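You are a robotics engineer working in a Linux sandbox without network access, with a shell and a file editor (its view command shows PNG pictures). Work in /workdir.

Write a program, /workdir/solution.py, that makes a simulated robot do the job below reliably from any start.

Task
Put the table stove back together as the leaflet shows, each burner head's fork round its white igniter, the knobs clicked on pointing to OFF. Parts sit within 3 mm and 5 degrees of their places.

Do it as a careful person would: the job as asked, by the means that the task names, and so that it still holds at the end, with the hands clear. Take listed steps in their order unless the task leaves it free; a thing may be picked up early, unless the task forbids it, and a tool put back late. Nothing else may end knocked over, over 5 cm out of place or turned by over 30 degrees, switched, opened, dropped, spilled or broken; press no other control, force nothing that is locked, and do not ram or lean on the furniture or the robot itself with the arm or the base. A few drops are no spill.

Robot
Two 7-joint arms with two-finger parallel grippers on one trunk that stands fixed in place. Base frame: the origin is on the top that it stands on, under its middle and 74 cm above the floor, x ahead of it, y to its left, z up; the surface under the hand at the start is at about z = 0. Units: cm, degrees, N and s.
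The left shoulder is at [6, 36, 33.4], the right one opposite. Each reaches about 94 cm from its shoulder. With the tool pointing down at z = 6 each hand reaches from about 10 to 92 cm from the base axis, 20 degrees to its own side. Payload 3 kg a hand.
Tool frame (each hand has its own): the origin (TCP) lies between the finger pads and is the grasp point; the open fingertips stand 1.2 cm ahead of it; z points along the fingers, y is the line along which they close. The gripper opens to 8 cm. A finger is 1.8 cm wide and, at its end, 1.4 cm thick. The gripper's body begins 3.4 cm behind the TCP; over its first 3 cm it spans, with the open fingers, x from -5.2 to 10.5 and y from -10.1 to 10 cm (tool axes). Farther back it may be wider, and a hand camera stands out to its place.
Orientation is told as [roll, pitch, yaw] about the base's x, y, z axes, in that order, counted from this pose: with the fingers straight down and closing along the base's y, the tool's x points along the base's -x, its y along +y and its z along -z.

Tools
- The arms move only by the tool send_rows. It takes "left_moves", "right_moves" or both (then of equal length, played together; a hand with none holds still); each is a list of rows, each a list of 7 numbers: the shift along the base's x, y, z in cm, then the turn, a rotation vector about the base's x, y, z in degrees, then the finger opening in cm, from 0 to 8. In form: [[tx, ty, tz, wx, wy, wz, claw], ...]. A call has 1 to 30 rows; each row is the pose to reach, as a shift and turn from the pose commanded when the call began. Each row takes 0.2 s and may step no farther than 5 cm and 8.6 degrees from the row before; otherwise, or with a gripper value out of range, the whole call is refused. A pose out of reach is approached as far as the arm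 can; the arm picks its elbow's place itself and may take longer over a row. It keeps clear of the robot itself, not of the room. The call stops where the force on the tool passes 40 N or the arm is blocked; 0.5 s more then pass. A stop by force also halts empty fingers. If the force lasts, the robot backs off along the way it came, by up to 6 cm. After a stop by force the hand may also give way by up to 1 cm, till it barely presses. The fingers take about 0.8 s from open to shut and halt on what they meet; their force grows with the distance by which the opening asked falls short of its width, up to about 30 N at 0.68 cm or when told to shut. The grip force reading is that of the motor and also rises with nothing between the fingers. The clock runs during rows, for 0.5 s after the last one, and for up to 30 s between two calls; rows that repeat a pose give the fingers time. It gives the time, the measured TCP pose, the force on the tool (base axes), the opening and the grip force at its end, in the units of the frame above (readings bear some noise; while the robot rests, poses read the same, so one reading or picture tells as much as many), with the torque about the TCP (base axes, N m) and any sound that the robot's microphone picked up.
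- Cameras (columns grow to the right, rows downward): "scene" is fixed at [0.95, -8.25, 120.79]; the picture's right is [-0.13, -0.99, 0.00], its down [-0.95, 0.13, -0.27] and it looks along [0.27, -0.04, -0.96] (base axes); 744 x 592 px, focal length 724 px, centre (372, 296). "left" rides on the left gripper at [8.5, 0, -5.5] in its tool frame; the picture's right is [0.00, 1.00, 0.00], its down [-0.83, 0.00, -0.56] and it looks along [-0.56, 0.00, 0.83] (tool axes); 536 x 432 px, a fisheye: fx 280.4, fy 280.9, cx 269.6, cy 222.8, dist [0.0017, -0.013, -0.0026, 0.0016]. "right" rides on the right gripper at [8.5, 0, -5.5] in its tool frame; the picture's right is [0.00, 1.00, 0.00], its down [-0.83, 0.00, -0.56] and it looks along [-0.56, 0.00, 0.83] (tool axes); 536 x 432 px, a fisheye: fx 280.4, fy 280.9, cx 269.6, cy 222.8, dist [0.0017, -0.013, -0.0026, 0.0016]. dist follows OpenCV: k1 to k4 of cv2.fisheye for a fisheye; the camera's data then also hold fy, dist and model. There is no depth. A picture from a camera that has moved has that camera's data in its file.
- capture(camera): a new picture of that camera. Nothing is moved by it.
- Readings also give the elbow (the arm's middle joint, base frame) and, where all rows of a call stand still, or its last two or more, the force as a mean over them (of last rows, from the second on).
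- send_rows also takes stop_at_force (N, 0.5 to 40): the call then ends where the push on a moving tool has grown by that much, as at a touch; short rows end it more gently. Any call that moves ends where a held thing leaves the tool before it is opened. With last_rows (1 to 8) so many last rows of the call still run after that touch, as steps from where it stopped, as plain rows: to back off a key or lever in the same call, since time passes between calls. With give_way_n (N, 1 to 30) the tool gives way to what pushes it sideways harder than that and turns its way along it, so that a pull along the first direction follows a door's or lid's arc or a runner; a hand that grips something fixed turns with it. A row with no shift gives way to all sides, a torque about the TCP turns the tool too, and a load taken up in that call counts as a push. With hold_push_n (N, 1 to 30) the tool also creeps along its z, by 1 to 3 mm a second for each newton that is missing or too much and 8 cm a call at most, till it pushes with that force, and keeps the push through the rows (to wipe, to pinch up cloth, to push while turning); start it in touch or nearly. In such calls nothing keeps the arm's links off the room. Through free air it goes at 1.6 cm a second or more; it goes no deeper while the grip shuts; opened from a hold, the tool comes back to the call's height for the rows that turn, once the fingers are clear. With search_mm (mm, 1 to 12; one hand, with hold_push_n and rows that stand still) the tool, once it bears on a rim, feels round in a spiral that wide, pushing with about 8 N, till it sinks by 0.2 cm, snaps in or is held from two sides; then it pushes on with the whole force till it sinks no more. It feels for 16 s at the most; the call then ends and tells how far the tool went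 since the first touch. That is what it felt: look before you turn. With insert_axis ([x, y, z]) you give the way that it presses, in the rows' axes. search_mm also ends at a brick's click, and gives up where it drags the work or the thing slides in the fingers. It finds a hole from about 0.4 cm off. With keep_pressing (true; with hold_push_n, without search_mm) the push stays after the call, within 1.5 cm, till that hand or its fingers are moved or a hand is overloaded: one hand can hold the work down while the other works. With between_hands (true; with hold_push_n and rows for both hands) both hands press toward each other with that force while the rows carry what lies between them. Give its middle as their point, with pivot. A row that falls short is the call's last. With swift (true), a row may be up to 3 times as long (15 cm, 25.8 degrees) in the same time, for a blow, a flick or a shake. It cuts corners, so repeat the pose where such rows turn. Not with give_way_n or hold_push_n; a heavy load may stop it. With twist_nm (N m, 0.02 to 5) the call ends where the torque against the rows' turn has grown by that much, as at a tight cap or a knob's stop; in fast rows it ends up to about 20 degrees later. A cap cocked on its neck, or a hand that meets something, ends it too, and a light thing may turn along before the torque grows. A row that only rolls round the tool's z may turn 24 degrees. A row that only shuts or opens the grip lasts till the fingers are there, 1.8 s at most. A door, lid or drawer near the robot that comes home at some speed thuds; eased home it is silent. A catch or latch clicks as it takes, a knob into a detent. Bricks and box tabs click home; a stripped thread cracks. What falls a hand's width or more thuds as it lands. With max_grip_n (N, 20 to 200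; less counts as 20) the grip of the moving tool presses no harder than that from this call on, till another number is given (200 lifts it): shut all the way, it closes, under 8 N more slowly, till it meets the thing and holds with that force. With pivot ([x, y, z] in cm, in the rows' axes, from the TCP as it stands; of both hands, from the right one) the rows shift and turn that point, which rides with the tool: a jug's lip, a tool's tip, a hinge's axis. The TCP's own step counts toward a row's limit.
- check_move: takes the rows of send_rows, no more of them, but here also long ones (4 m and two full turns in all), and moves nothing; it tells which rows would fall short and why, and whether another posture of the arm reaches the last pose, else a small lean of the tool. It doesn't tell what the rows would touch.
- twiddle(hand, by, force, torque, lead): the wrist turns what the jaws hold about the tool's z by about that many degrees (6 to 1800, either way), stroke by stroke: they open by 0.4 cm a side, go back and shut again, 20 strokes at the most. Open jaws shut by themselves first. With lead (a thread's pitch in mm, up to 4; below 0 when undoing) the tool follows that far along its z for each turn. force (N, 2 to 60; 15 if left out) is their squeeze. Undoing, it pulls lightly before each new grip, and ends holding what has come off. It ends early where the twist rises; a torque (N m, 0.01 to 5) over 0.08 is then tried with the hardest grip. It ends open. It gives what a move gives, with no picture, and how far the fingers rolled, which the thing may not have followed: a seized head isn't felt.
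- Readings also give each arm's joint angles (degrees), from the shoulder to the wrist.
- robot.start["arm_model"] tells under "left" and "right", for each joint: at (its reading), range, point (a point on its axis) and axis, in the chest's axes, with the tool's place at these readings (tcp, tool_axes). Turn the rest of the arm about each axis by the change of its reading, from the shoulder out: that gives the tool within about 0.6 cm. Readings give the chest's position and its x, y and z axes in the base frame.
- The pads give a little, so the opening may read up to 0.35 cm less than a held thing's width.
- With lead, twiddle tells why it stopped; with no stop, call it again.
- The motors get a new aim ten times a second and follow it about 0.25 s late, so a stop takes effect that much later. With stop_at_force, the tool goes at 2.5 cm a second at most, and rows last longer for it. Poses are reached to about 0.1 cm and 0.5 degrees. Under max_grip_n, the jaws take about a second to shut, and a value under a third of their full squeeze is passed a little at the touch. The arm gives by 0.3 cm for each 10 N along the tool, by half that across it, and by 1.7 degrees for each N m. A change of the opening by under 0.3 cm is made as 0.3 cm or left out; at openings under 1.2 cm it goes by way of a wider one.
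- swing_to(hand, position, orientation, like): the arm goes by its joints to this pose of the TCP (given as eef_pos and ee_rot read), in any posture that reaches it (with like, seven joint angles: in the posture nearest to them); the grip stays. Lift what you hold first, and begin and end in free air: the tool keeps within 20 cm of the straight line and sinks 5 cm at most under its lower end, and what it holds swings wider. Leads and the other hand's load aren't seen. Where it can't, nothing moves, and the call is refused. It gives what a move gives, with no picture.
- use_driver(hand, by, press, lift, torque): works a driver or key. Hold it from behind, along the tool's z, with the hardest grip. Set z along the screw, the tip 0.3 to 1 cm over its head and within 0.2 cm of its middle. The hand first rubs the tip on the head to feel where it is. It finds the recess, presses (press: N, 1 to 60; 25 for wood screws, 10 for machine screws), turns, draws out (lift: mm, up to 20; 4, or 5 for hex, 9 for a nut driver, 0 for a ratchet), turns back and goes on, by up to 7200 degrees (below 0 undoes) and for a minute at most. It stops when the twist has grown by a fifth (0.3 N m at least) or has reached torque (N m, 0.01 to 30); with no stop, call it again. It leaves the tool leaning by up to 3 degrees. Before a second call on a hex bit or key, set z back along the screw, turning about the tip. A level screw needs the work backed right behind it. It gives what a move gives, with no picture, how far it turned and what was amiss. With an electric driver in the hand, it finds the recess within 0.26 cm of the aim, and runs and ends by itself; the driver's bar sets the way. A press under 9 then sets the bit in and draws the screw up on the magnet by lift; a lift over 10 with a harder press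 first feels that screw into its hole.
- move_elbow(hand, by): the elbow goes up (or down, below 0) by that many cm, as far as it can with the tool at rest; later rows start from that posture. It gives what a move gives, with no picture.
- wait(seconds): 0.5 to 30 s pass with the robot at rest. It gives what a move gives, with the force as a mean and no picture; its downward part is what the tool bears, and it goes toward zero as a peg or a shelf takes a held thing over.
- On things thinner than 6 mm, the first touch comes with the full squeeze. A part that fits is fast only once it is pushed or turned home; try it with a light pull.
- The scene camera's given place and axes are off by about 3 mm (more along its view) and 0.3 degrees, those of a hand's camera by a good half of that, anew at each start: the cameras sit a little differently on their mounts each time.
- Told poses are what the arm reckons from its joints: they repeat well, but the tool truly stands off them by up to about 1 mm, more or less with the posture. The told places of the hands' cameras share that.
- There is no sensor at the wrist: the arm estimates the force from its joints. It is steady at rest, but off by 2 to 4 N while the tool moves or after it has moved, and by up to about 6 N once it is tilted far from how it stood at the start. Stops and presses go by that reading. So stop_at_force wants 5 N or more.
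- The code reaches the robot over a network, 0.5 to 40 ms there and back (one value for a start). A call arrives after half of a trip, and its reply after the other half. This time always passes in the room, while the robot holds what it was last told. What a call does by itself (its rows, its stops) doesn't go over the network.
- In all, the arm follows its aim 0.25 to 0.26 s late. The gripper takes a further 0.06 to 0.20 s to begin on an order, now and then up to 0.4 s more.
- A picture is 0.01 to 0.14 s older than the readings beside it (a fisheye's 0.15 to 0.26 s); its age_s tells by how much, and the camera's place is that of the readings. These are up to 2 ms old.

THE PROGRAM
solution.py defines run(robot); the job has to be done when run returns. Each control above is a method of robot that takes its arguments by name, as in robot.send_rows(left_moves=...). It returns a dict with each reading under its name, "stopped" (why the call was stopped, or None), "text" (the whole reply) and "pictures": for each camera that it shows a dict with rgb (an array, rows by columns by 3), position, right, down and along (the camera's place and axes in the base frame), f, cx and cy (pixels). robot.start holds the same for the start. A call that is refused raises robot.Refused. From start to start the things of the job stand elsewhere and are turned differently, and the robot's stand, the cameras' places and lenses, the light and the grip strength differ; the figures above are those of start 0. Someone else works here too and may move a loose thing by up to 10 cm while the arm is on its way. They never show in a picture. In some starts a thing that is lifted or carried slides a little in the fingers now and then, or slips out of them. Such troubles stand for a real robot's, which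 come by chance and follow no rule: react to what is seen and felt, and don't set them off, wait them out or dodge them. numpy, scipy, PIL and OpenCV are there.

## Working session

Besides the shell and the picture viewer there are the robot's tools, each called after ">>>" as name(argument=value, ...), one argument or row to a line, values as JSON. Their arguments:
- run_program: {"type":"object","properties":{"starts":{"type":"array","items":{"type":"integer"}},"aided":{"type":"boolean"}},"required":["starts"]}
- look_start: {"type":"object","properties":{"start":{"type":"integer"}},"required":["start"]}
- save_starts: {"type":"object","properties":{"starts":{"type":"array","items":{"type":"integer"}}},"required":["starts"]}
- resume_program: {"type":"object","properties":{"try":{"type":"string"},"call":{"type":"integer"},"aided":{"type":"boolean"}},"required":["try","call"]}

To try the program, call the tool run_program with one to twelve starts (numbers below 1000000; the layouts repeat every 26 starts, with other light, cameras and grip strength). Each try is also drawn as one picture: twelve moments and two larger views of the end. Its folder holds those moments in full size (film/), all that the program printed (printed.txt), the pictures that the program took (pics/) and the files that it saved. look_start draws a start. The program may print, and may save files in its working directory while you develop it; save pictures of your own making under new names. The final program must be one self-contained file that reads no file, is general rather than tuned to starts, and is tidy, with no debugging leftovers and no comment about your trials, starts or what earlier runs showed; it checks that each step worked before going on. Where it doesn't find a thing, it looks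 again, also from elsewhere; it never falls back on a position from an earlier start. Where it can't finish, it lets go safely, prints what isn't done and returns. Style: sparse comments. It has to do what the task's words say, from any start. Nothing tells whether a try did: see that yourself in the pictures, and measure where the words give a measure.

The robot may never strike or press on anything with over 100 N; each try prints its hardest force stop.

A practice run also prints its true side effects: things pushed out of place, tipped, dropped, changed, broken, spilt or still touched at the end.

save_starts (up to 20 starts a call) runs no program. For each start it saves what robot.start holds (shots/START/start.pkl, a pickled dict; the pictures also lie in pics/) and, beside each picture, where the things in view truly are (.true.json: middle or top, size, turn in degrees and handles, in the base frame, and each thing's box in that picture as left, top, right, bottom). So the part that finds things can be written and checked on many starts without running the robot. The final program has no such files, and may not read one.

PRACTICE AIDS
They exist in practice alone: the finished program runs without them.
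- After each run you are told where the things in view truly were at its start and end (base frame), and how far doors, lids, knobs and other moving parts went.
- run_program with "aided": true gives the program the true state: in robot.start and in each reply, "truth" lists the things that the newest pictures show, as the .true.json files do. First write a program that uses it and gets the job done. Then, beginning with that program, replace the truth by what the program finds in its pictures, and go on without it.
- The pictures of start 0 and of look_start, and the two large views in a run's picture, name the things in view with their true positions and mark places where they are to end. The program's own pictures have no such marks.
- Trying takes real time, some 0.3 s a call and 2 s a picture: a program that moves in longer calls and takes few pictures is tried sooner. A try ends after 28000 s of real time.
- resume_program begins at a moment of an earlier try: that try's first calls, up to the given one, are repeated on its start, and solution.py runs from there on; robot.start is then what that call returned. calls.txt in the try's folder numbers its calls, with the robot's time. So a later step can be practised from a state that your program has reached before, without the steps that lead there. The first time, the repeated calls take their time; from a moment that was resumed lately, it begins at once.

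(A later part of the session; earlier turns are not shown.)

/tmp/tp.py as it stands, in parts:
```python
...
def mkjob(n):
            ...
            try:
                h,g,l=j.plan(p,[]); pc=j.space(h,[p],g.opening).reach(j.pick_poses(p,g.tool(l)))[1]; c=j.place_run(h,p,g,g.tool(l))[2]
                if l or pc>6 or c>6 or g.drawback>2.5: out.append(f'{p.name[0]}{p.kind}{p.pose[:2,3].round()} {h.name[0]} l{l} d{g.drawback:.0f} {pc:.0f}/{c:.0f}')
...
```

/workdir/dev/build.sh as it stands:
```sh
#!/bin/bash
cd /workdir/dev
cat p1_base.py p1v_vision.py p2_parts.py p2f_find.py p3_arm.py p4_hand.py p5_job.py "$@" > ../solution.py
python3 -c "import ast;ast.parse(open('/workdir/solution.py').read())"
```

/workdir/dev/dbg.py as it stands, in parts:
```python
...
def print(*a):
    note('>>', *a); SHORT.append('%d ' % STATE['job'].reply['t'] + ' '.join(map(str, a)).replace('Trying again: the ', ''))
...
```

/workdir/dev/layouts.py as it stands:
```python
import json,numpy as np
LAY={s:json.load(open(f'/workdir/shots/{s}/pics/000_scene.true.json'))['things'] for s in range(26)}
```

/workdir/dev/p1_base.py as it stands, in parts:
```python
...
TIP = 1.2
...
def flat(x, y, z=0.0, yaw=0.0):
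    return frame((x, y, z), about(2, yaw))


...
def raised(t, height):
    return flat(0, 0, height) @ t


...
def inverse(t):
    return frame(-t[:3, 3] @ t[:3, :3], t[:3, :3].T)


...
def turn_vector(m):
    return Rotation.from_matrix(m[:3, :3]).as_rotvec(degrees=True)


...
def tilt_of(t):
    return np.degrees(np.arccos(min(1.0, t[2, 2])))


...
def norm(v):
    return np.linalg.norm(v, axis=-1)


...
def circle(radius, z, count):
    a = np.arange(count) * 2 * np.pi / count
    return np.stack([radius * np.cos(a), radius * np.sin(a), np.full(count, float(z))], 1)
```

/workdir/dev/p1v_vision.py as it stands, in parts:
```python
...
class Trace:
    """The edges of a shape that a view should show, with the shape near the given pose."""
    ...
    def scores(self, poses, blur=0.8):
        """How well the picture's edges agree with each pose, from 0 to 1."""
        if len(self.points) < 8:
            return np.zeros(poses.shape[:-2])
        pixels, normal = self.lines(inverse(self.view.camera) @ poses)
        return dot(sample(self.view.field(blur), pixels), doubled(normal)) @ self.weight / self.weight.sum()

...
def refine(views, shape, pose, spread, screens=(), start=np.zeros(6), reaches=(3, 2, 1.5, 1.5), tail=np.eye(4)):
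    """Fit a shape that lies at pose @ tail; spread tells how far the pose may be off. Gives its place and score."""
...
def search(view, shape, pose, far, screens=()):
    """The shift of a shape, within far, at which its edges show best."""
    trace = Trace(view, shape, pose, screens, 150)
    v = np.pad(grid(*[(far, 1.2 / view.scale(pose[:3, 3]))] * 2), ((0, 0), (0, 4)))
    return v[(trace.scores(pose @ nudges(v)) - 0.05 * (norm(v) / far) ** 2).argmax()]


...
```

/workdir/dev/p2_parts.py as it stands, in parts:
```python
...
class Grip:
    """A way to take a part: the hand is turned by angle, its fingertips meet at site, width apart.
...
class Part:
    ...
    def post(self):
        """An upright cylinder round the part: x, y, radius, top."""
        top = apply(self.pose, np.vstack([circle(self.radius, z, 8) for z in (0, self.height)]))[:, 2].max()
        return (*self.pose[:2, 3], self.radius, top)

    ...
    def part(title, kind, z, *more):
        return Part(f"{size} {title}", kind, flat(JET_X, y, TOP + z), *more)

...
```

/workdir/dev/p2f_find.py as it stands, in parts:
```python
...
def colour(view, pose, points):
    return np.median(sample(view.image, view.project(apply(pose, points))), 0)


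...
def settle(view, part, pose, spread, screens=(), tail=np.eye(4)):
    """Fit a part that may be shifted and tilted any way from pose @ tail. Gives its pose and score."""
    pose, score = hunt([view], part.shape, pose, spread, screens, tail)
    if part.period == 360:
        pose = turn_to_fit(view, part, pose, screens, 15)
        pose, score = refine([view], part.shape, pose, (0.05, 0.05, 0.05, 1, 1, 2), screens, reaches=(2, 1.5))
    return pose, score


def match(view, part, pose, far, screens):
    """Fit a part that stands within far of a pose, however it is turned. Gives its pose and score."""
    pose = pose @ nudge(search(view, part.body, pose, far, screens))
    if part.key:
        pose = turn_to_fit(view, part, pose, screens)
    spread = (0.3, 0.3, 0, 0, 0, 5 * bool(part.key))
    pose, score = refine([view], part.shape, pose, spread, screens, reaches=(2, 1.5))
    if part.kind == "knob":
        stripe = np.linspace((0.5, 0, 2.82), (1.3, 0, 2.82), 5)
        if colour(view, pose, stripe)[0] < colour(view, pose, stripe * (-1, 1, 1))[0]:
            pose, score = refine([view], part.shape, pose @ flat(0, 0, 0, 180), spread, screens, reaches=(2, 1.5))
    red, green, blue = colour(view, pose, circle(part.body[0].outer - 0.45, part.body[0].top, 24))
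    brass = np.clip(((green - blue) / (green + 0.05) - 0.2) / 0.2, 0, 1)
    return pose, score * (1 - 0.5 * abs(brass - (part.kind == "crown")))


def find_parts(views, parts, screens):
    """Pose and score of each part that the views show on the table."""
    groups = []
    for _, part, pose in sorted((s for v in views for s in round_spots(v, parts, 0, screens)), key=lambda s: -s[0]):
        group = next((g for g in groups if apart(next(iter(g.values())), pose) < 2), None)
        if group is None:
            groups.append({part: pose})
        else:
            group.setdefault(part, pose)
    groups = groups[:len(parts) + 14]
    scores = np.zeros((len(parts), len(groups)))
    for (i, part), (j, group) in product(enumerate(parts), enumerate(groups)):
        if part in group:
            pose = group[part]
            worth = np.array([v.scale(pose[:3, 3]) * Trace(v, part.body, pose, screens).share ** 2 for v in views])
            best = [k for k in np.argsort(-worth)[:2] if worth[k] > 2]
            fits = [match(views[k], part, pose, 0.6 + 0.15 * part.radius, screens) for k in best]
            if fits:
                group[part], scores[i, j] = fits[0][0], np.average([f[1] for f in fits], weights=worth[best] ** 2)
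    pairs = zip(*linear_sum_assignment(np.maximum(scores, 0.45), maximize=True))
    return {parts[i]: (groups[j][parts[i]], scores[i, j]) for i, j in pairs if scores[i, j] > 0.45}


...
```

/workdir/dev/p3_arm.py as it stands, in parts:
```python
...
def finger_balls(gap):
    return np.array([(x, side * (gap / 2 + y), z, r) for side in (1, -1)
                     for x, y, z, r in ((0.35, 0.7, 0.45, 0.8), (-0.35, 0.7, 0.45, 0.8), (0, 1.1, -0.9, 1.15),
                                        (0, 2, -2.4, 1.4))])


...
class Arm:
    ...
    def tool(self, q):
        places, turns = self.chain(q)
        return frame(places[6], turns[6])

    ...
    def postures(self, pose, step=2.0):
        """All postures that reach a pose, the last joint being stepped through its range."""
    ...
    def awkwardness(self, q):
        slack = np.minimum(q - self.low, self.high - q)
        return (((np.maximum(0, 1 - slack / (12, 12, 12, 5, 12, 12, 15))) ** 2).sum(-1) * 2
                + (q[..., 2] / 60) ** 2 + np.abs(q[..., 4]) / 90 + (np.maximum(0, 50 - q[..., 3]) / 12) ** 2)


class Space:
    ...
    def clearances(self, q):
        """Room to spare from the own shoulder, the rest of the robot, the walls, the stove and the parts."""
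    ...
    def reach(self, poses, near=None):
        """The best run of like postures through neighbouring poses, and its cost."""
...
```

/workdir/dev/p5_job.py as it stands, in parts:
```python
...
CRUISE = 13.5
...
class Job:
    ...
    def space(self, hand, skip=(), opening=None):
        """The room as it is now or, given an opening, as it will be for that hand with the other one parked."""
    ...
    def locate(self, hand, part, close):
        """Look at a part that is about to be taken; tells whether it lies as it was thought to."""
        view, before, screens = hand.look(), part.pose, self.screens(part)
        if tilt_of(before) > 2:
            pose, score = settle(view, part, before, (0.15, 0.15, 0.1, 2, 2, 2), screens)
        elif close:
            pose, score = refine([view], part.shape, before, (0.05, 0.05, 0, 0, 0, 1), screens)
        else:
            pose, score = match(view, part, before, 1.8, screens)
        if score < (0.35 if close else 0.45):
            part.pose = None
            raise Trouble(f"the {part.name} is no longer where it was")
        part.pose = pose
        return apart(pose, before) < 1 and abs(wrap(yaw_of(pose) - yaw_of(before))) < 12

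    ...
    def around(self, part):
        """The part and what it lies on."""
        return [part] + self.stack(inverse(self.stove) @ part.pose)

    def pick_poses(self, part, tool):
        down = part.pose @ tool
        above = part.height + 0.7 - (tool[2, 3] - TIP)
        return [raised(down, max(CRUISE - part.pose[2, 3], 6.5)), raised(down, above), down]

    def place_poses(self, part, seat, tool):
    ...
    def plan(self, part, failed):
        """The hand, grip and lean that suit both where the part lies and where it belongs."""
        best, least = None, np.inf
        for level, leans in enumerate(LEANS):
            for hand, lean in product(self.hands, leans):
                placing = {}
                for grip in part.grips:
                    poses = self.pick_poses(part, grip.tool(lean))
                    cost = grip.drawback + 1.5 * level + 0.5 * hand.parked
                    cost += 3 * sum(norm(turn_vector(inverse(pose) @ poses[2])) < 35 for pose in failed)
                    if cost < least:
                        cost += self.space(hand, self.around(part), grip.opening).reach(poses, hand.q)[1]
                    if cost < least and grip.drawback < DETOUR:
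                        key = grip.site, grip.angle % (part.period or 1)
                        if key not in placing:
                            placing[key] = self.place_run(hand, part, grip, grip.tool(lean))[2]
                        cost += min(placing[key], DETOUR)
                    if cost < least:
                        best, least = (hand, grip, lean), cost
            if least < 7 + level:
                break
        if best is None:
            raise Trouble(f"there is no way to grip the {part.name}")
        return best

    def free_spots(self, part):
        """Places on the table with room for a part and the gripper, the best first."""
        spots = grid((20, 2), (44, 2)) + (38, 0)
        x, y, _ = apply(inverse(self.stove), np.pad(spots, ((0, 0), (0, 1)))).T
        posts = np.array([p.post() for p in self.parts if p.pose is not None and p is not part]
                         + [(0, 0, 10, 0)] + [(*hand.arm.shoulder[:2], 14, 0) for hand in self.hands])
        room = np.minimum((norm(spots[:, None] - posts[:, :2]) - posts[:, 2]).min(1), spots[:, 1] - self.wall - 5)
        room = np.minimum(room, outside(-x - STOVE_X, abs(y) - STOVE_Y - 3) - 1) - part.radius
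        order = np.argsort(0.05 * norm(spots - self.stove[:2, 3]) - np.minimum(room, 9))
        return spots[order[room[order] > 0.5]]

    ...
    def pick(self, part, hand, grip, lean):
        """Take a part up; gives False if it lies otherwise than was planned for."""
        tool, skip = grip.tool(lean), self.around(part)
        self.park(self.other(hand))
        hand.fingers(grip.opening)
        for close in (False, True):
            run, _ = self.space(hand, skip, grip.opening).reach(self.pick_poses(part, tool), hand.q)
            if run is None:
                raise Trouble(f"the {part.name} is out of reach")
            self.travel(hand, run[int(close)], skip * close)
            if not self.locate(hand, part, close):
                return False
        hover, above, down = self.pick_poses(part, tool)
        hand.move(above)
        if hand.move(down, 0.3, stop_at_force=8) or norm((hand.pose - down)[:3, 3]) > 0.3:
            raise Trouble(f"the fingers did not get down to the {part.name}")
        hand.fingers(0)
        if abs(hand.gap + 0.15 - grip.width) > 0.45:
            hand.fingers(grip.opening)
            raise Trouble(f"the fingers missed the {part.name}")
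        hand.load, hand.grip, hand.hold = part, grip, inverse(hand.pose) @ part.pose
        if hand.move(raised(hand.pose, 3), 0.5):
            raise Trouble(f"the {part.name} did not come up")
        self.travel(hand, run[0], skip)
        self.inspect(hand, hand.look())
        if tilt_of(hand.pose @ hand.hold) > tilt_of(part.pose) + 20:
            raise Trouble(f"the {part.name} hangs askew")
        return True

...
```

```bash
cd /workdir; cut -c1-260 runs/011_start2/trace.txt | head -48; echo; cut -c1-230 runs/011_start4/trace.txt | sed -n 5,95p
```

```text
  25.1 stove [41.09  1.66] 0.1 score 0.95 cpu 2.5
  42.7 align left [41.03  2.04] -0.05 score 0.84 [ 8.46 -0.   -5.57]
  61.7 align right [41.07  1.94] 0.06 score 0.85 [ 8.42  0.14 -5.45]
  61.7 parts cpu 22 [('lpan', [22.0, 34.0], 0.89), ('span', [32.0, -33.0], 0.89), ('lhead', [38.0, 54.0], 0.6), ('shead', [44.0, -22.0], 0.71), ('lcrown', [15.0, -17.0], 0.8), ('scrown', [16.0, 13.0], 0.75), ('lcap', [53.0, 49.0], 0.86), ('scap', [58.0, -43.0]
  61.7 wall -58.25 leaflet [56.59  5.21]
  61.7 PLAN large drip pan [21.52 34.33  0.  ] right 225 [0.   6.42 0.36] 0 cpu 1.5
  91.5   #12 match large drip pan 0.87 err [ 0.26 -0.1  -0.  ] yaw 0.5 tilt 0.0/0 true [21.6, 34.4, 0.7]
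  93.8   #13 locate 0.08 moved [-0.01  0.01] 0.03
  93.8 >> Trying again: the large drip pan is no longer where it was.
 122.1 stove [41.03  1.82] -0.0 score 0.95 cpu 0.8
 122.1 parts cpu 20 [('lpan', [25.0, 41.0], 0.83), ('span', [32.0, -33.0], 0.9), ('lhead', [38.0, 54.0], 0.6), ('shead', [44.0, -22.0], 0.71), ('lcrown', [15.0, -17.0], 0.8), ('scrown', [16.0, 13.0], 0.76), ('lcap', [53.0, 49.0], 0.84), ('scap', [58.0, -43.0],
 122.1 PLAN large drip pan [25.17 40.89  0.  ] right 60 [ 0.   -6.42  0.36] 0 cpu 1.4
 154.4   #20 match large drip pan 0.89 err [ 0.09 -0.15  0.  ] yaw 1.3 tilt 0.0/0 true [25.2, 40.9, 0.7]
 156.7   #21 locate 0.76 moved [-0.06  0.  ] 0.02
 164.3   #22 inspect large drip pan 0.80 err [ 0.02  0.01 -0.07] yaw 1.8 tilt 0.6/0 true [24.9, 40.6, 14.1] gap 0.15
 168.0   #23 inspect large drip pan 0.84 err [ 0.07 -0.06 -0.02] yaw 0.1 tilt 0.6/0 true [36.1, 15.8, 13.2] gap 0.15
 168.0   #23 sight_stove 0.69 moved [ 0.05 -0.  ] 0.01
 171.4   #24 inspect large drip pan 0.79 err [ 0.05 -0.09  0.04] yaw -0.1 tilt 0.3/1 true [43.0, 11.7, 9.3] gap 0.15
 177.1      send_rows right [48.67  8.53  7.72] F [1.0, -1.3, 1.5] gap 0.15 | the force on the tool changed by as much as was asked; the commanded p | []
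 177.1   high 0.09
 181.1   #25 sight_stove 0.87 moved [ 0.04 -0.08] 0.07
 181.1   #25 verify large drip pan 0.75 err [ 0.17 -0.12  0.05] yaw 0.1 tilt 0.7/0 true [43.0, 11.8, 6.7] gap 1.54
 181.1 FITTED large drip pan [0.03 0.11] -0.0
 181.1 PLAN small drip pan [ 31.85 -33.32   0.  ] left 135 [ 0.   -5.12  0.36] 0 cpu 3.4
 193.0   #26 match small drip pan 0.63 err [ 0.05  0.11 -0.  ] yaw 0.3 tilt 0.0/0 true [31.9, -33.4, 0.7]
 195.3   #27 locate 0.66 moved [-0.02 -0.  ] 0.05
 203.3   #28 inspect small drip pan 0.60 err [0.05 0.08 0.05] yaw -0.2 tilt 0.7/0 true [31.9, -33.3, 14.2] gap 0.33
 203.3 >> Trying again: the small drip pan has to be taken another way.
 214.8      send_rows left [ 35.95 -32.97   1.54] F [0.1, -0.8, -0.7] gap 0.33 | the force on the tool changed by as much as was asked; the commanded p | []
 214.8   high 0.09
 217.8 PLAN small drip pan [ 35.99 -38.05   0.  ] left 120 [ 0.   -5.12  0.36] 0 cpu 2.5
 223.8   #29 match small drip pan 0.49 err [ 0.07  0.03 -0.  ] yaw -0.1 tilt 0.0/0 true [35.9, -38.1, 0.7]
 226.1   #30 locate 0.69 moved [-0.02  0.01] 0.13
 233.9   #31 inspect small drip pan 0.63 err [0.14 0.11 0.06] yaw 0.3 tilt 0.8/1 true [35.7, -38.1, 14.1] gap 0.2
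 233.9 >> Trying again: the small drip pan has to be taken another way.
 236.3      send_rows left [ 37.2  -33.09  13.36] F [0.3, 0.6, -1.5] gap 0.0 | the held thing left the tool; the commanded pose is now the measured o | ['heard: thud']
 264.8 stove [41.06  1.85] 0.1 score 0.95 cpu 0.8
 264.8 parts cpu 19 [('span', [36.0, -38.0], 0.84), ('lhead', [38.0, 54.0], 0.59), ('shead', [44.0, -22.0], 0.68), ('lcrown', [15.0, -17.0], 0.8), ('scrown', [16.0, 13.0], 0.74), ('lcap', [53.0, 48.0], 0.84), ('scap', [58.0, -43.0], 0.89), ('lsupport', [41.0, 
 264.8 PLAN small drip pan [ 35.84 -38.14   0.  ] left 330 [0.   5.12 0.36] 0 cpu 2.7
 293.1   #38 match small drip pan 0.73 err [0.04 0.08 0.  ] yaw -1.3 tilt 0.0/0 true [35.9, -38.2, 0.7]
 296.1   #39 locate 0.66 moved [-0.01  0.02] -0.02
 304.1   #40 inspect small drip pan 0.54 err [ 0.02  0.05 -0.04] yaw -1.3 tilt 1.3/0 true [36.1, -38.1, 14.2] gap 0.2
 304.1 >> Trying again: the small drip pan has to be taken another way.
 314.6      send_rows left [ 34.63 -33.15   1.57] F [0.3, 0.8, -0.6] gap 0.2 | the force on the tool changed by as much as was asked; the commanded p | []
 314.6   high 0.07
 317.9 PLAN small drip pan [ 36.04 -38.06   0.  ] left 285 [0.   5.12 0.36] 0 cpu 2.2
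 324.2   #41 match small drip pan 0.70 err [0.02 0.07 0.  ] yaw -0.8 tilt 0.0/0 true [36.0, -38.1, 0.7]
 326.5   #42 locate 0.66 moved [-0.02 -0.01] -0.01

  64.4 wall -57.97375570065516 leaflet [58.01 -0.16]
  64.4 PLAN large drip pan [21.21 32.86  0.  ] right 240 [0.   6.42 0.36] 0 cpu 2.2
  96.0   #12 match large drip pan 0.83 err [ 0.11  0.02 -0.  ] yaw -0.3 tilt 0.0/0 true [21.2, 32.9, 0.7]
  98.3   #13 locate 0.74 moved [ 0.02 -0.01] -0.16
 105.9   #14 inspect large drip pan 0.83 err [ 0.05 -0.01 -0.05] yaw -8.7 tilt 33.3/33 true [21.5, 32.8, 13.5] gap 0.14
 105.9 >> Trying again: the large drip pan hangs askew.
 118.8      send_rows right [25.91 42.13  2.02] F [-0.3, -0.1, 1.2] gap 0.14 | the force on the tool changed by as much as was asked; the commanded p | []
 118.8   high -0.02
 121.9 PLAN large drip pan [32.03 44.04  0.  ] right 135 [ 0.   -6.42  0.36] 0 cpu 1.5
 128.4   #15 match large drip pan 0.88 err [-0.01  0.01  0.  ] yaw 0.1 tilt 0.0/0 true [32.0, 44.0, 0.7]
 130.6   #16 locate 0.68 moved [0.   0.01] -0.11
 138.6   #17 inspect large drip pan 0.67 err [ 0.06 -0.02  0.01] yaw -0.7 tilt 1.0/1 true [31.9, 44.0, 14.1] gap 0.32
 138.6 >> Trying again: the large drip pan has to be taken another way.
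 149.2      send_rows right [32.08 37.62  1.54] F [-0.6, -0.2, 0.7] gap 0.32 | the force on the tool changed by as much as was asked; the commanded p | []
 149.2   high 0.01
 152.4 PLAN large drip pan [32.1  44.04  0.  ] right 330 [0.   6.42 0.36] 0 cpu 1.3
 161.4   #18 match large drip pan 0.76 err [-0.02  0.05  0.  ] yaw 0.4 tilt 0.0/0 true [32.1, 44.0, 0.7]
 163.9   #19 locate 0.74 moved [-0.01  0.04] 0.00
 171.9   #20 inspect large drip pan 0.78 err [ 0.04 -0.01  0.01] yaw -0.5 tilt 1.1/1 true [31.7, 43.9, 13.9] gap 0.18
 179.0   #21 inspect large drip pan 0.73 err [ 0.05  0.02 -0.05] yaw 1.7 tilt 0.2/0 true [40.7, 2.3, 13.3] gap 0.18
 179.0   #21 sight_stove 0.81 moved [ 0.   -0.01] 0.04
 182.5   #22 inspect large drip pan 0.77 err [0.06 0.01 0.01] yaw -1.6 tilt 0.2/0 true [44.3, 9.4, 9.2] gap 0.18
 188.2      send_rows right [47.29 15.17  7.71] F [-0.9, 0.2, 2.0] gap 0.18 | the force on the tool changed by as much as was asked; the commanded p | []
 188.2   high -0.01
 192.3   #23 sight_stove 0.77 moved [-0.08  0.  ] -0.02
 192.3   #23 verify large drip pan 0.69 err [-0.06  0.11 -0.02] yaw -0.5 tilt 0.0/0 true [44.4, 9.4, 6.7] gap 1.58
 192.3 FITTED large drip pan [0.05 0.09] 0.1
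 192.3 PLAN small drip pan [ 34.16 -31.64   0.  ] left 120 [ 0.   -5.12  0.36] 0 cpu 2.6
 204.2   #24 match small drip pan 0.62 err [ 0.02  0.09 -0.  ] yaw 0.5 tilt 0.0/0 true [34.1, -31.7, 0.7]
 207.3   #25 locate 0.80 moved [-0.06  0.02] -0.00
 215.3   #26 inspect small drip pan 0.74 err [-0.   -0.01  0.03] yaw 0.9 tilt 0.9/1 true [34.0, -31.6, 14.1] gap 0.22
 215.3 >> Trying again: the small drip pan has to be taken another way.
 232.1      send_rows left [36.42 46.48  1.56] F [0.4, -0.8, -0.8] gap 0.22 | the force on the tool changed by as much as was asked; the commanded p | []
 232.1   high 0.07
 235.2 PLAN small drip pan [32.01 43.92  0.  ] right 345 [ 0.   -5.12  0.36] 0 cpu 2.1
 250.4   #27 match small drip pan 0.82 err [0.02 0.05 0.  ] yaw 0.2 tilt 0.0/0 true [32.0, 43.9, 0.7]
 253.6   #28 locate 0.68 moved [ 0.   -0.01] -0.03
 262.5   #29 inspect small drip pan 0.65 err [0.   0.02 0.03] yaw -0.2 tilt 1.1/1 true [32.2, 43.9, 14.1] gap 0.22
 262.5 >> Trying again: the small drip pan has to be taken another way.
 273.0      send_rows right [30.71 39.09  1.55] F [-0.3, 0.5, 0.8] gap 0.22 | the force on the tool changed by as much as was asked; the commanded p | []
 273.0   high 0.02
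 276.0 PLAN small drip pan [32.02 44.03  0.  ] right 180 [0.   5.12 0.36] 0 cpu 1.2
 284.8   #30 match small drip pan 0.74 err [0.09 0.05 0.  ] yaw 0.1 tilt 0.0/0 true [32.0, 44.0, 0.7]
 287.1   #31 locate 0.70 moved [-0.02 -0.05] 0.01
 294.9   #32 inspect small drip pan 0.81 err [0.06 0.03 0.01] yaw -0.4 tilt 0.3/0 true [32.1, 44.0, 14.1] gap 0.32
 299.8   #33 inspect small drip pan 0.74 err [ 0.04 -0.04 -0.02] yaw 0.6 tilt 0.2/0 true [44.7, -3.8, 13.2] gap 0.32
 299.8   #33 sight_stove 0.81 moved [ 0.11 -0.01] 0.06
 303.1   #34 inspect small drip pan 0.77 err [ 0.1  -0.08  0.03] yaw 0.2 tilt 0.6/0 true [44.8, -10.5, 9.3] gap 0.32
 308.6      send_rows right [ 44.99 -15.61   7.59] F [0.8, 1.0, 0.4] gap 0.32 | the force on the tool changed by as much as was asked; the commanded p | []
 308.6   high 0.05
 312.8   #35 sight_stove 0.89 moved [0.03 0.02] -0.00
 312.8   #35 verify small drip pan 0.72 err [0.15 0.05 0.03] yaw -0.4 tilt 0.4/0 true [44.8, -10.5, 6.7] gap 1.62
 312.8 FITTED small drip pan [0.02 0.11] -0.9
 312.8 PLAN large burner head [47.77 49.78  0.  ] left 210 [0.   0.   0.12] 0 cpu 0.4
 322.8   #36 match large burner head 0.73 err [-0.05  0.01  0.  ] yaw 0.8 tilt 0.0/0 true [47.2, 49.8, 0.9]
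 325.3   #37 locate 0.65 moved [-0.   -0.01] -0.41
 334.1   #38 inspect large burner head 0.72 err [-0.04 -0.06  0.01] yaw -0.4 tilt 0.4/0 true [47.2, 49.9, 14.4] gap 5.36
 339.2   #39 inspect large burner head 0.68 err [-0.03 -0.    0.02] yaw -0.1 tilt 0.2/0 true [45.1, 9.5, 13.7] gap 5.33
 339.2   #39 sight_stove 0.85 moved [-0.12 -0.04] 0.15
 341.9   #40 inspect large burner head 0.66 err [-0.07 -0.   -0.01] yaw 0.1 tilt 0.5/0 true [45.0, 9.4, 9.8] gap 5.33
 347.6      send_rows left [44.33  9.4   7.63] F [0.6, -0.1, -1.0] gap 5.36 | the force on the tool changed by as much as was asked; the commanded p | []
 347.6   high 0.01
 351.6   #41 sight_stove 0.87 moved [-0.02 -0.04] 0.00
 351.6   #41 verify large burner head 0.62 err [ 0.03 -0.02  0.03] yaw -0.3 tilt 0.8/0 true [44.9, 9.5, 7.2] gap 6.26
 351.6 FITTED large burner head [0.01 0.1 ] 0.1
 351.6 PLAN small burner head [ 33.36 -44.5    0.  ] left 195 [0.   0.   0.12] 22 cpu 2.0
 359.7   #42 match small burner head 0.52 err [0.   0.05 0.  ] yaw -0.4 tilt 0.0/0 true [33.4, -43.9, 0.9]
 362.0   #43 locate 0.62 moved [0.01 0.03] 0.25
 370.3   #44 inspect small burner head 0.76 err [-0.02  0.    0.03] yaw -0.4 tilt 0.2/0 true [33.4, -43.9, 14.4] gap 3.82
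 375.4   #45 inspect small burner head 0.64 err [-0.06 -0.03  0.03] yaw -0.2 tilt 0.2/0 true [45.5, -10.6, 13.7] gap 3.82
 375.4   #45 sight_stove 0.84 moved [0.04 0.06] 0.02
 378.0   #46 inspect small burner head 0.65 err [-0.1  -0.03 -0.03] yaw -0.2 tilt 0.4/0 true [45.6, -10.5, 9.8] gap 3.82
 383.8      send_rows left [ 45.23 -10.54   7.85] F [0.1, 0.0, -0.7] gap 3.82 | the force on the tool changed by as much as was asked; the commanded p | []
 383.8   high 0.01
 387.8   #47 sight_stove 0.88 moved [-0.01  0.01] -0.03
 387.8   #47 verify small burner head 0.56 err [-0.02  0.04  0.01] yaw 0.3 tilt 0.5/0 true [45.6, -10.6, 7.2] gap 4.82
 387.8 FITTED small burner head [ 0.08 -0.02] -0.3
 387.8 PLAN large flame crown [ 17.68 -18.47   0.  ] left 180 [0.   0.   0.12] 0 cpu 1.6
 394.2   #48 match large flame crown 0.45 err [-0.03  0.07  0.  ] yaw 0.0 tilt 0.0/0 true [17.8, -18.6, 0.6]
 396.6   #49 locate 0.52 moved [-0.04 -0.03] 0.00
 404.5   #50 inspect large flame crown 0.80 err [-0.07  0.02 -0.01] yaw 0.0 tilt 0.1/0 true [17.7, -18.5, 14.1] gap 5.54
 407.6   #51 inspect large flame crown 0.75 err [ 0.    0.03 -0.04] yaw 0.0 tilt 0.1/0 true [44.3, 9.4, 14.7] gap 5.54
 407.6   #51 sight_stove 0.93 moved [-0.03 -0.02] -0.01
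 407.6   #51 sight 0.72 moved [-0.01 -0.  ] -0.05
 410.2   #52 inspect large flame crown 0.72 err [ 0.02  0.   -0.05] yaw 0.0 tilt 0.2/0 true [44.2, 9.4, 10.9] gap 5.54
 415.8      send_rows left [44.36  9.54  8.96] F [-0.9, 0.5, -0.6] gap 5.54 | the force on the tool changed by as much as was asked; the commanded p | []
 415.8   high 0.00
 419.9   #53 sight_stove 0.92 moved [ 0.01 -0.02] 0.01
 419.9   #53 verify large flame crown 0.62 err [0.03 0.02 0.08] yaw 0.0 tilt 0.1/0 true [44.3, 9.5, 8.2] gap 6.44
 419.9 FITTED large flame crown [0.06 0.14] 0.0
 419.9 PLAN small flame crown [17.14 18.85  0.  ] right 105 [0.   0.   0.12] 0 cpu 1.6
```

```bash
cd /workdir/dev && python3 - <<'E'
s=open('p3_arm.py').read()
s=s.replace("((0.35, 0.7, 0.45, 0.8), (-0.35, 0.7, 0.45, 0.8), (0, 1.1, -0.9, 1.15),\n                                        (0, 2, -2.4, 1.4))","((0.3, 0.7, 0, 0.8), (-0.3, 0.7, 0, 0.8), (0, 1.1, -0.9, 1.15), (0, 2, -2.4, 1.4))")
open('p3_arm.py','w').write(s)
s=open('p2f_find.py').read()
i=s.index('    red, green, blue = colour'); j=s.index('def find_parts')
s=s[:i]+'''    return pose, score


def colour_suits(view, part, pose):
    """From 0.5 to 1: only the crowns are of brass."""
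    _, green, blue = colour(view, pose, circle(part.body[0].outer - 0.45, part.body[0].top, 24))
    brass = np.clip(((green - blue) / (green + 0.03) - 0.2) / 0.2, 0, 1)
    return 1 - 0.5 * abs(brass - (part.kind == "crown"))


'''+s[j:]
s=s.replace('''                group[part], scores[i, j] = fits[0][0], np.average([f[1] for f in fits], weights=worth[best] ** 2)''','''                marks = [score * colour_suits(views[k], part, pose) for k, (pose, score) in zip(best, fits)]
                group[part], scores[i, j] = fits[0][0], np.average(marks, weights=worth[best] ** 2)''')
s=s.replace("np.maximum(scores, 0.45)","np.maximum(scores, 0.42)").replace("scores[i, j] > 0.45}","scores[i, j] > 0.42}")
open('p2f_find.py','w').write(s)
s=open('p5_job.py').read()
s=s.replace("(0.35 if close else 0.45)","(0.33 if close else 0.38)")
s=s.replace("order = np.argsort(0.05 * norm(spots - self.stove[:2, 3]) - np.minimum(room, 9))","order = np.argsort(0.08 * norm(spots - self.stove[:2, 3]) + 0.04 * norm(spots - part.pose[:2, 3]) - room.clip(max=8))")
open('p5_job.py','w').write(s)
E
cat > /tmp/tq.py <<'E'
exec(open('/tmp/tp.py').read().split("if __name__")[0])
j=mkjob(15); p=j.parts[3]; h=j.hands[0]; print(j.leaflet[:2,3],j.wall)
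for o in j.parts[:3]: o.pose,o.fitted=j.stove@o.seat,True
for lean in (12,22,33):
  for a in (15,30,45,60,75):
    g=Grip(a,(0,0,1.35),2.26); sp=j.space(h,[p],g.opening); out=[]
    for pose in j.pick_poses(p,g.tool(lean)):
        q=h.arm.postures(pose,2); cl=sp.clearances(q); k=cl.min(1).argmax(); aw=h.arm.awkwardness(q)
        out.append(f'{(cl.min(1)>0).sum()}/{len(q)} {cl[k]} aw {aw[k]-aw.min():.0f}')
    print(lean,a,out)
E
python3 /tmp/tq.py
```

```text
[57.8  2. ] -57.291735415783734Traceback (most recent call last):
  File "/tmp/tq.py", line 8, in <module>
    q=h.arm.postures(pose,2); cl=sp.clearances(q); k=cl.min(1).argmax(); aw=h.arm.awkwardness(q)
                                                     ~~~~~~~~~~~~~~~~^^
ValueError: attempt to get argmax of an empty sequence
```

>>> look_start(
  start=15,
)

```text
t: 0.0
left_eef_pos: [54.38, 1.48, 29.95]
left_ee_rot: [0.0, 0.0, 0.0]
left_ft_force: [0.0, 0.0, 0.0]
left_torque: [0.0, 0.0, 0.0]
left_finger_gap: 8.0
left_grasp_force: 0.1
left_joint angles: [29.7, 9.7, 6.1, 111.2, -1.2, 59.2, 36.3]
left_elbow: [17.19, 28.6, 63.2]
right_eef_pos: [46.5, -45.07, 31.04]
right_ee_rot: [0.0, 0.0, 0.0]
right_ft_force: [0.0, 0.0, 0.0]
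right_torque: [0.0, 0.0, 0.0]
right_finger_gap: 8.0
right_grasp_force: 0.1
right_joint angles: [-13.8, -21.6, 1.1, 144.7, 0.5, 56.9, -13.0]
right_elbow: [2.19, -34.89, 65.8]
chest position: [-0.0, -0.01, 33.4]
chest axes: [[1.0, 0.0, 0.0], [0.0, 1.0, 0.0], [0.0, 0.0, 1.0]]
pictures: runs/012_start15/pics/000_scene.png, runs/012_start15/pics/000_right.png, runs/012_start15/pics/000_left.png
```

```bash
cd /workdir/dev && sed -i 's/q=h.arm.postures(pose,2); cl=/q=h.arm.postures(pose,2)\n        if not len(q): out.append("none"); continue\n        cl=/' /tmp/tq.py && python3 /tmp/tq.py
```

```text
[57.8  2. ] -57.291735415783734
12 15 ['none', '0/87 [ 2.4 23.  -2.3 24.1  5.8] aw 1', '0/110 [ 2.3 24.3 -2.3 22.8  4.8] aw 2']
12 30 ['0/3 [ 2.2 24.  -5.3 28.3 18.3] aw 0', '0/93 [ 1.9 20.1 -0.5 24.7  5.8] aw 0', '0/107 [ 1.9 20.1 -0.5 24.6  4.8] aw 0']
12 45 ['0/27 [-0.1 20.4 -2.2 27.8 18.3] aw 0', '50/103 [ 2.1 20.   1.5 24.1  5.8] aw 0', '53/112 [ 2.1 29.2  1.5 24.   4.8] aw 7']
12 60 ['0/42 [-0.9 20.2 -0.7 28.1 18.3] aw 1', '34/104 [ 1.2 20.2  1.2 24.5  5.8] aw 0', '50/112 [ 1.6 20.2  1.4 24.4  4.8] aw 1']
12 75 ['0/56 [-0.5 20.1 -0.1 29.3 18.3] aw 1', '0/88 [-0.1 20.2 -0.1 25.8  5.8] aw 1', '10/93 [ 0.3 20.2  0.6 25.7  4.8] aw 1']
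22 15 ['none', '0/99 [ 2.7 23.2 -1.6 20.7  4. ] aw 1', '0/104 [ 2.6 22.9 -1.6 20.2  3.1] aw 1']
22 30 ['none', '85/171 [ 1.8 28.9  0.4 18.1  4. ] aw 11', '91/179 [ 1.8 22.6  0.4 17.2  3.1] aw 3']
22 45 ['20/44 [ 1.9 24.6  1.9 26.3 16.6] aw 0', '74/145 [ 1.3 19.5  2.5 18.2  4. ] aw 2', '77/142 [ 1.3 16.6  2.5 17.2  3.1] aw 2']
22 60 ['34/74 [ 2.4 23.4  2.6 26.7 16.6] aw 6', '8/106 [ 0.1 21.1  2.6 22.6  4. ] aw 2', '40/106 [ 0.8 25.8  2.6 21.8  3.1] aw 6']
22 75 ['18/36 [ 2.7 21.   2.6 28.  16.6] aw 6', '0/59 [ 0.8 20.9 -1.2 25.1  4. ] aw 0', '0/62 [ 2.5 24.5 -0.8 25.1  3.1] aw 1']
33 15 ['none', '0/85 [ 0.9 24.4 -0.9 24.7  1.9] aw 0', '0/102 [-0.6 26.9 -0.9 24.5  1. ] aw 0']
33 30 ['none', '72/114 [ 1.7 20.4  1.3 19.3  1.9] aw 2', '74/120 [ 1.7 23.4  1.1 23.5  1. ] aw 4']
33 45 ['0/44 [-1.6 23.7  3.6 25.1 14.5] aw 1', '128/162 [ 0.7 16.9  3.6 11.9  1.9] aw 2', '136/170 [ 0.6  9.2  3.6 11.3  1. ] aw 7']
33 60 ['0/56 [-1.6 19.8  4.  24.8 14.5] aw 3', '96/120 [ 0.3  8.   4.  12.6  1.9] aw 2', '104/128 [ 0.1  4.6  4.  11.7  1. ] aw 2']
33 75 ['none', '0/58 [-0.5 25.7  2.1 24.8  1.9] aw 4', '11/68 [ 0.3 25.6  2.5 24.7  1. ] aw 4']
```

View /workdir/runs/012_start15/pics/000_right.png

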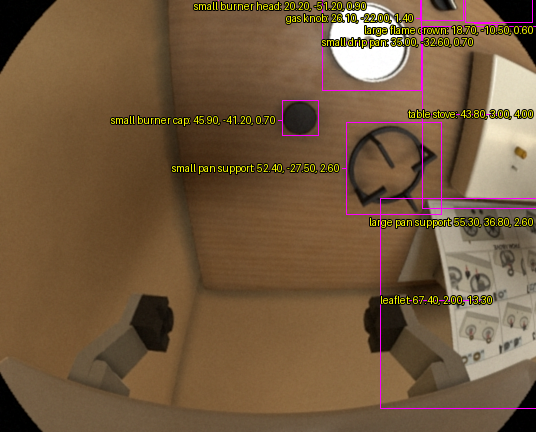

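```bash
cd /workdir/dev && python3 - <<'E'
s=open('p5_job.py').read()
s=s.replace('''    def pick_poses(self, part, tool):
        down = part.pose @ tool
        above = part.height + 0.7 - (tool[2, 3] - TIP)
        return [raised(down, max(CRUISE - part.pose[2, 3], 6.5)), raised(down, above), down]
''','''    def pick_poses(self, part, tool, ahead=0):
        down = part.pose @ tool
        above = part.post()[3] + 0.7 + TIP - down[2, 3]
        return [flat(ahead, 0, max(CRUISE - part.pose[2, 3], 6.5)) @ down, raised(down, max(above, 1.5)), down]

    def pick_run(self, hand, part, grip, lean):
        """The postures that bring the fingers down to a part, and their cost."""
        space = self.space(hand, self.around(part), grip.opening)
        run, cost = space.reach(self.pick_poses(part, grip.tool(lean)), hand.q)
        if run is None and part.pose[0, 3] < 28:
            run, cost = space.reach(self.pick_poses(part, grip.tool(lean), 7), hand.q)
            cost += 3
        return run, cost
''')
s=s.replace('''                    poses = self.pick_poses(part, grip.tool(lean))
                    cost = grip.drawback + 1.5 * level + 0.5 * hand.parked
                    cost += 3 * sum(norm(turn_vector(inverse(pose) @ poses[2])) < 35 for pose in failed)
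                    if cost < least:
                        cost += self.space(hand, self.around(part), grip.opening).reach(poses, hand.q)[1]''','''                    down = part.pose @ grip.tool(lean)
                    cost = grip.drawback + 1.5 * level + 0.5 * hand.parked
                    cost += 3 * sum(norm(turn_vector(inverse(pose) @ down)) < 35 for pose in failed)
                    if cost < least:
                        cost += self.pick_run(hand, part, grip, lean)[1]''')
s=s.replace("run, _ = self.space(hand, skip, grip.opening).reach(self.pick_poses(part, tool), hand.q)","run, _ = self.pick_run(hand, part, grip, lean)")
s=s.replace('''        if tilt_of(before) > 2:
            pose''','''        if not close and Trace(view, part.shape, before, screens).share < 0.4:
            return True
        if tilt_of(before) > 2:
            pose''')
s=s.replace("pose, score = refine([view], part.shape, before, (0.05, 0.05, 0, 0, 0, 1), screens)","start = search(view, part.shape, before, 0.4, screens)\n            pose, score = refine([view], part.shape, before, (0.1, 0.1, 0, 0, 0, 1.5), screens, start)")
open('p5_job.py','w').write(s)
E
sed -i 's/pc=j.space(h,\[p\],g.opening).reach(j.pick_poses(p,g.tool(l)))\[1\]/pc=j.pick_run(h,p,g,l)[1]/' /tmp/tp.py
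(OMP_NUM_THREADS=1 python3 /tmp/tp.py 3 5 13 > /tmp/o1 2>&1 &  OMP_NUM_THREADS=1 python3 /tmp/tp.py 15 19 21 > /tmp/o2 2>&1; wait); cat /tmp/o1 /tmp/o2; ./build.sh dbg.py
```

```text
3 35s shead[ 17. -44.] r l-46 d0 9/5; lcrown[ 17. -26.] l l12 d0 3/0; scap[ 38. -58.] r l0 d0 7/0
5 45s lhead[17. 50.] l l-36 d0 6/2; shead[ 22. -48.] l l-46 d3 5/0; lcap[36. 46.] l l12 d0 5/0; scap[ 47. -50.] r l12 d0 6/0
13 38s lhead[27. 41.] r l12 d0 3/0; shead[ 20. -46.] r l-36 d2 7/0; gknob[15.  1.] l l-12 d0 6/1
15 41s small burner head [ 20.8 -50.9] NO WAY; scrown[ 8. 21.] r l12 d0 6/0; lcap[34. 54.] l l0 d0 7/0; scap[ 46. -41.] r l-12 d0 2/0
19 35s lhead[25. 38.] r l12 d0 3/0; shead[ 13. -49.] r l-36 d0 7/3; lcap[44. 42.] l l-12 d0 2/0; scap[ 39. -49.] r l0 d0 7/0
21 37s span[ 38. -51.] r l0 d0 6/1; shead[ 46. -69.] r l12 d2 3/1; gknob[ 33. -40.] r l-6 d2 9/1; gknob[ 18. -41.] l l-24 d2 8/1
```

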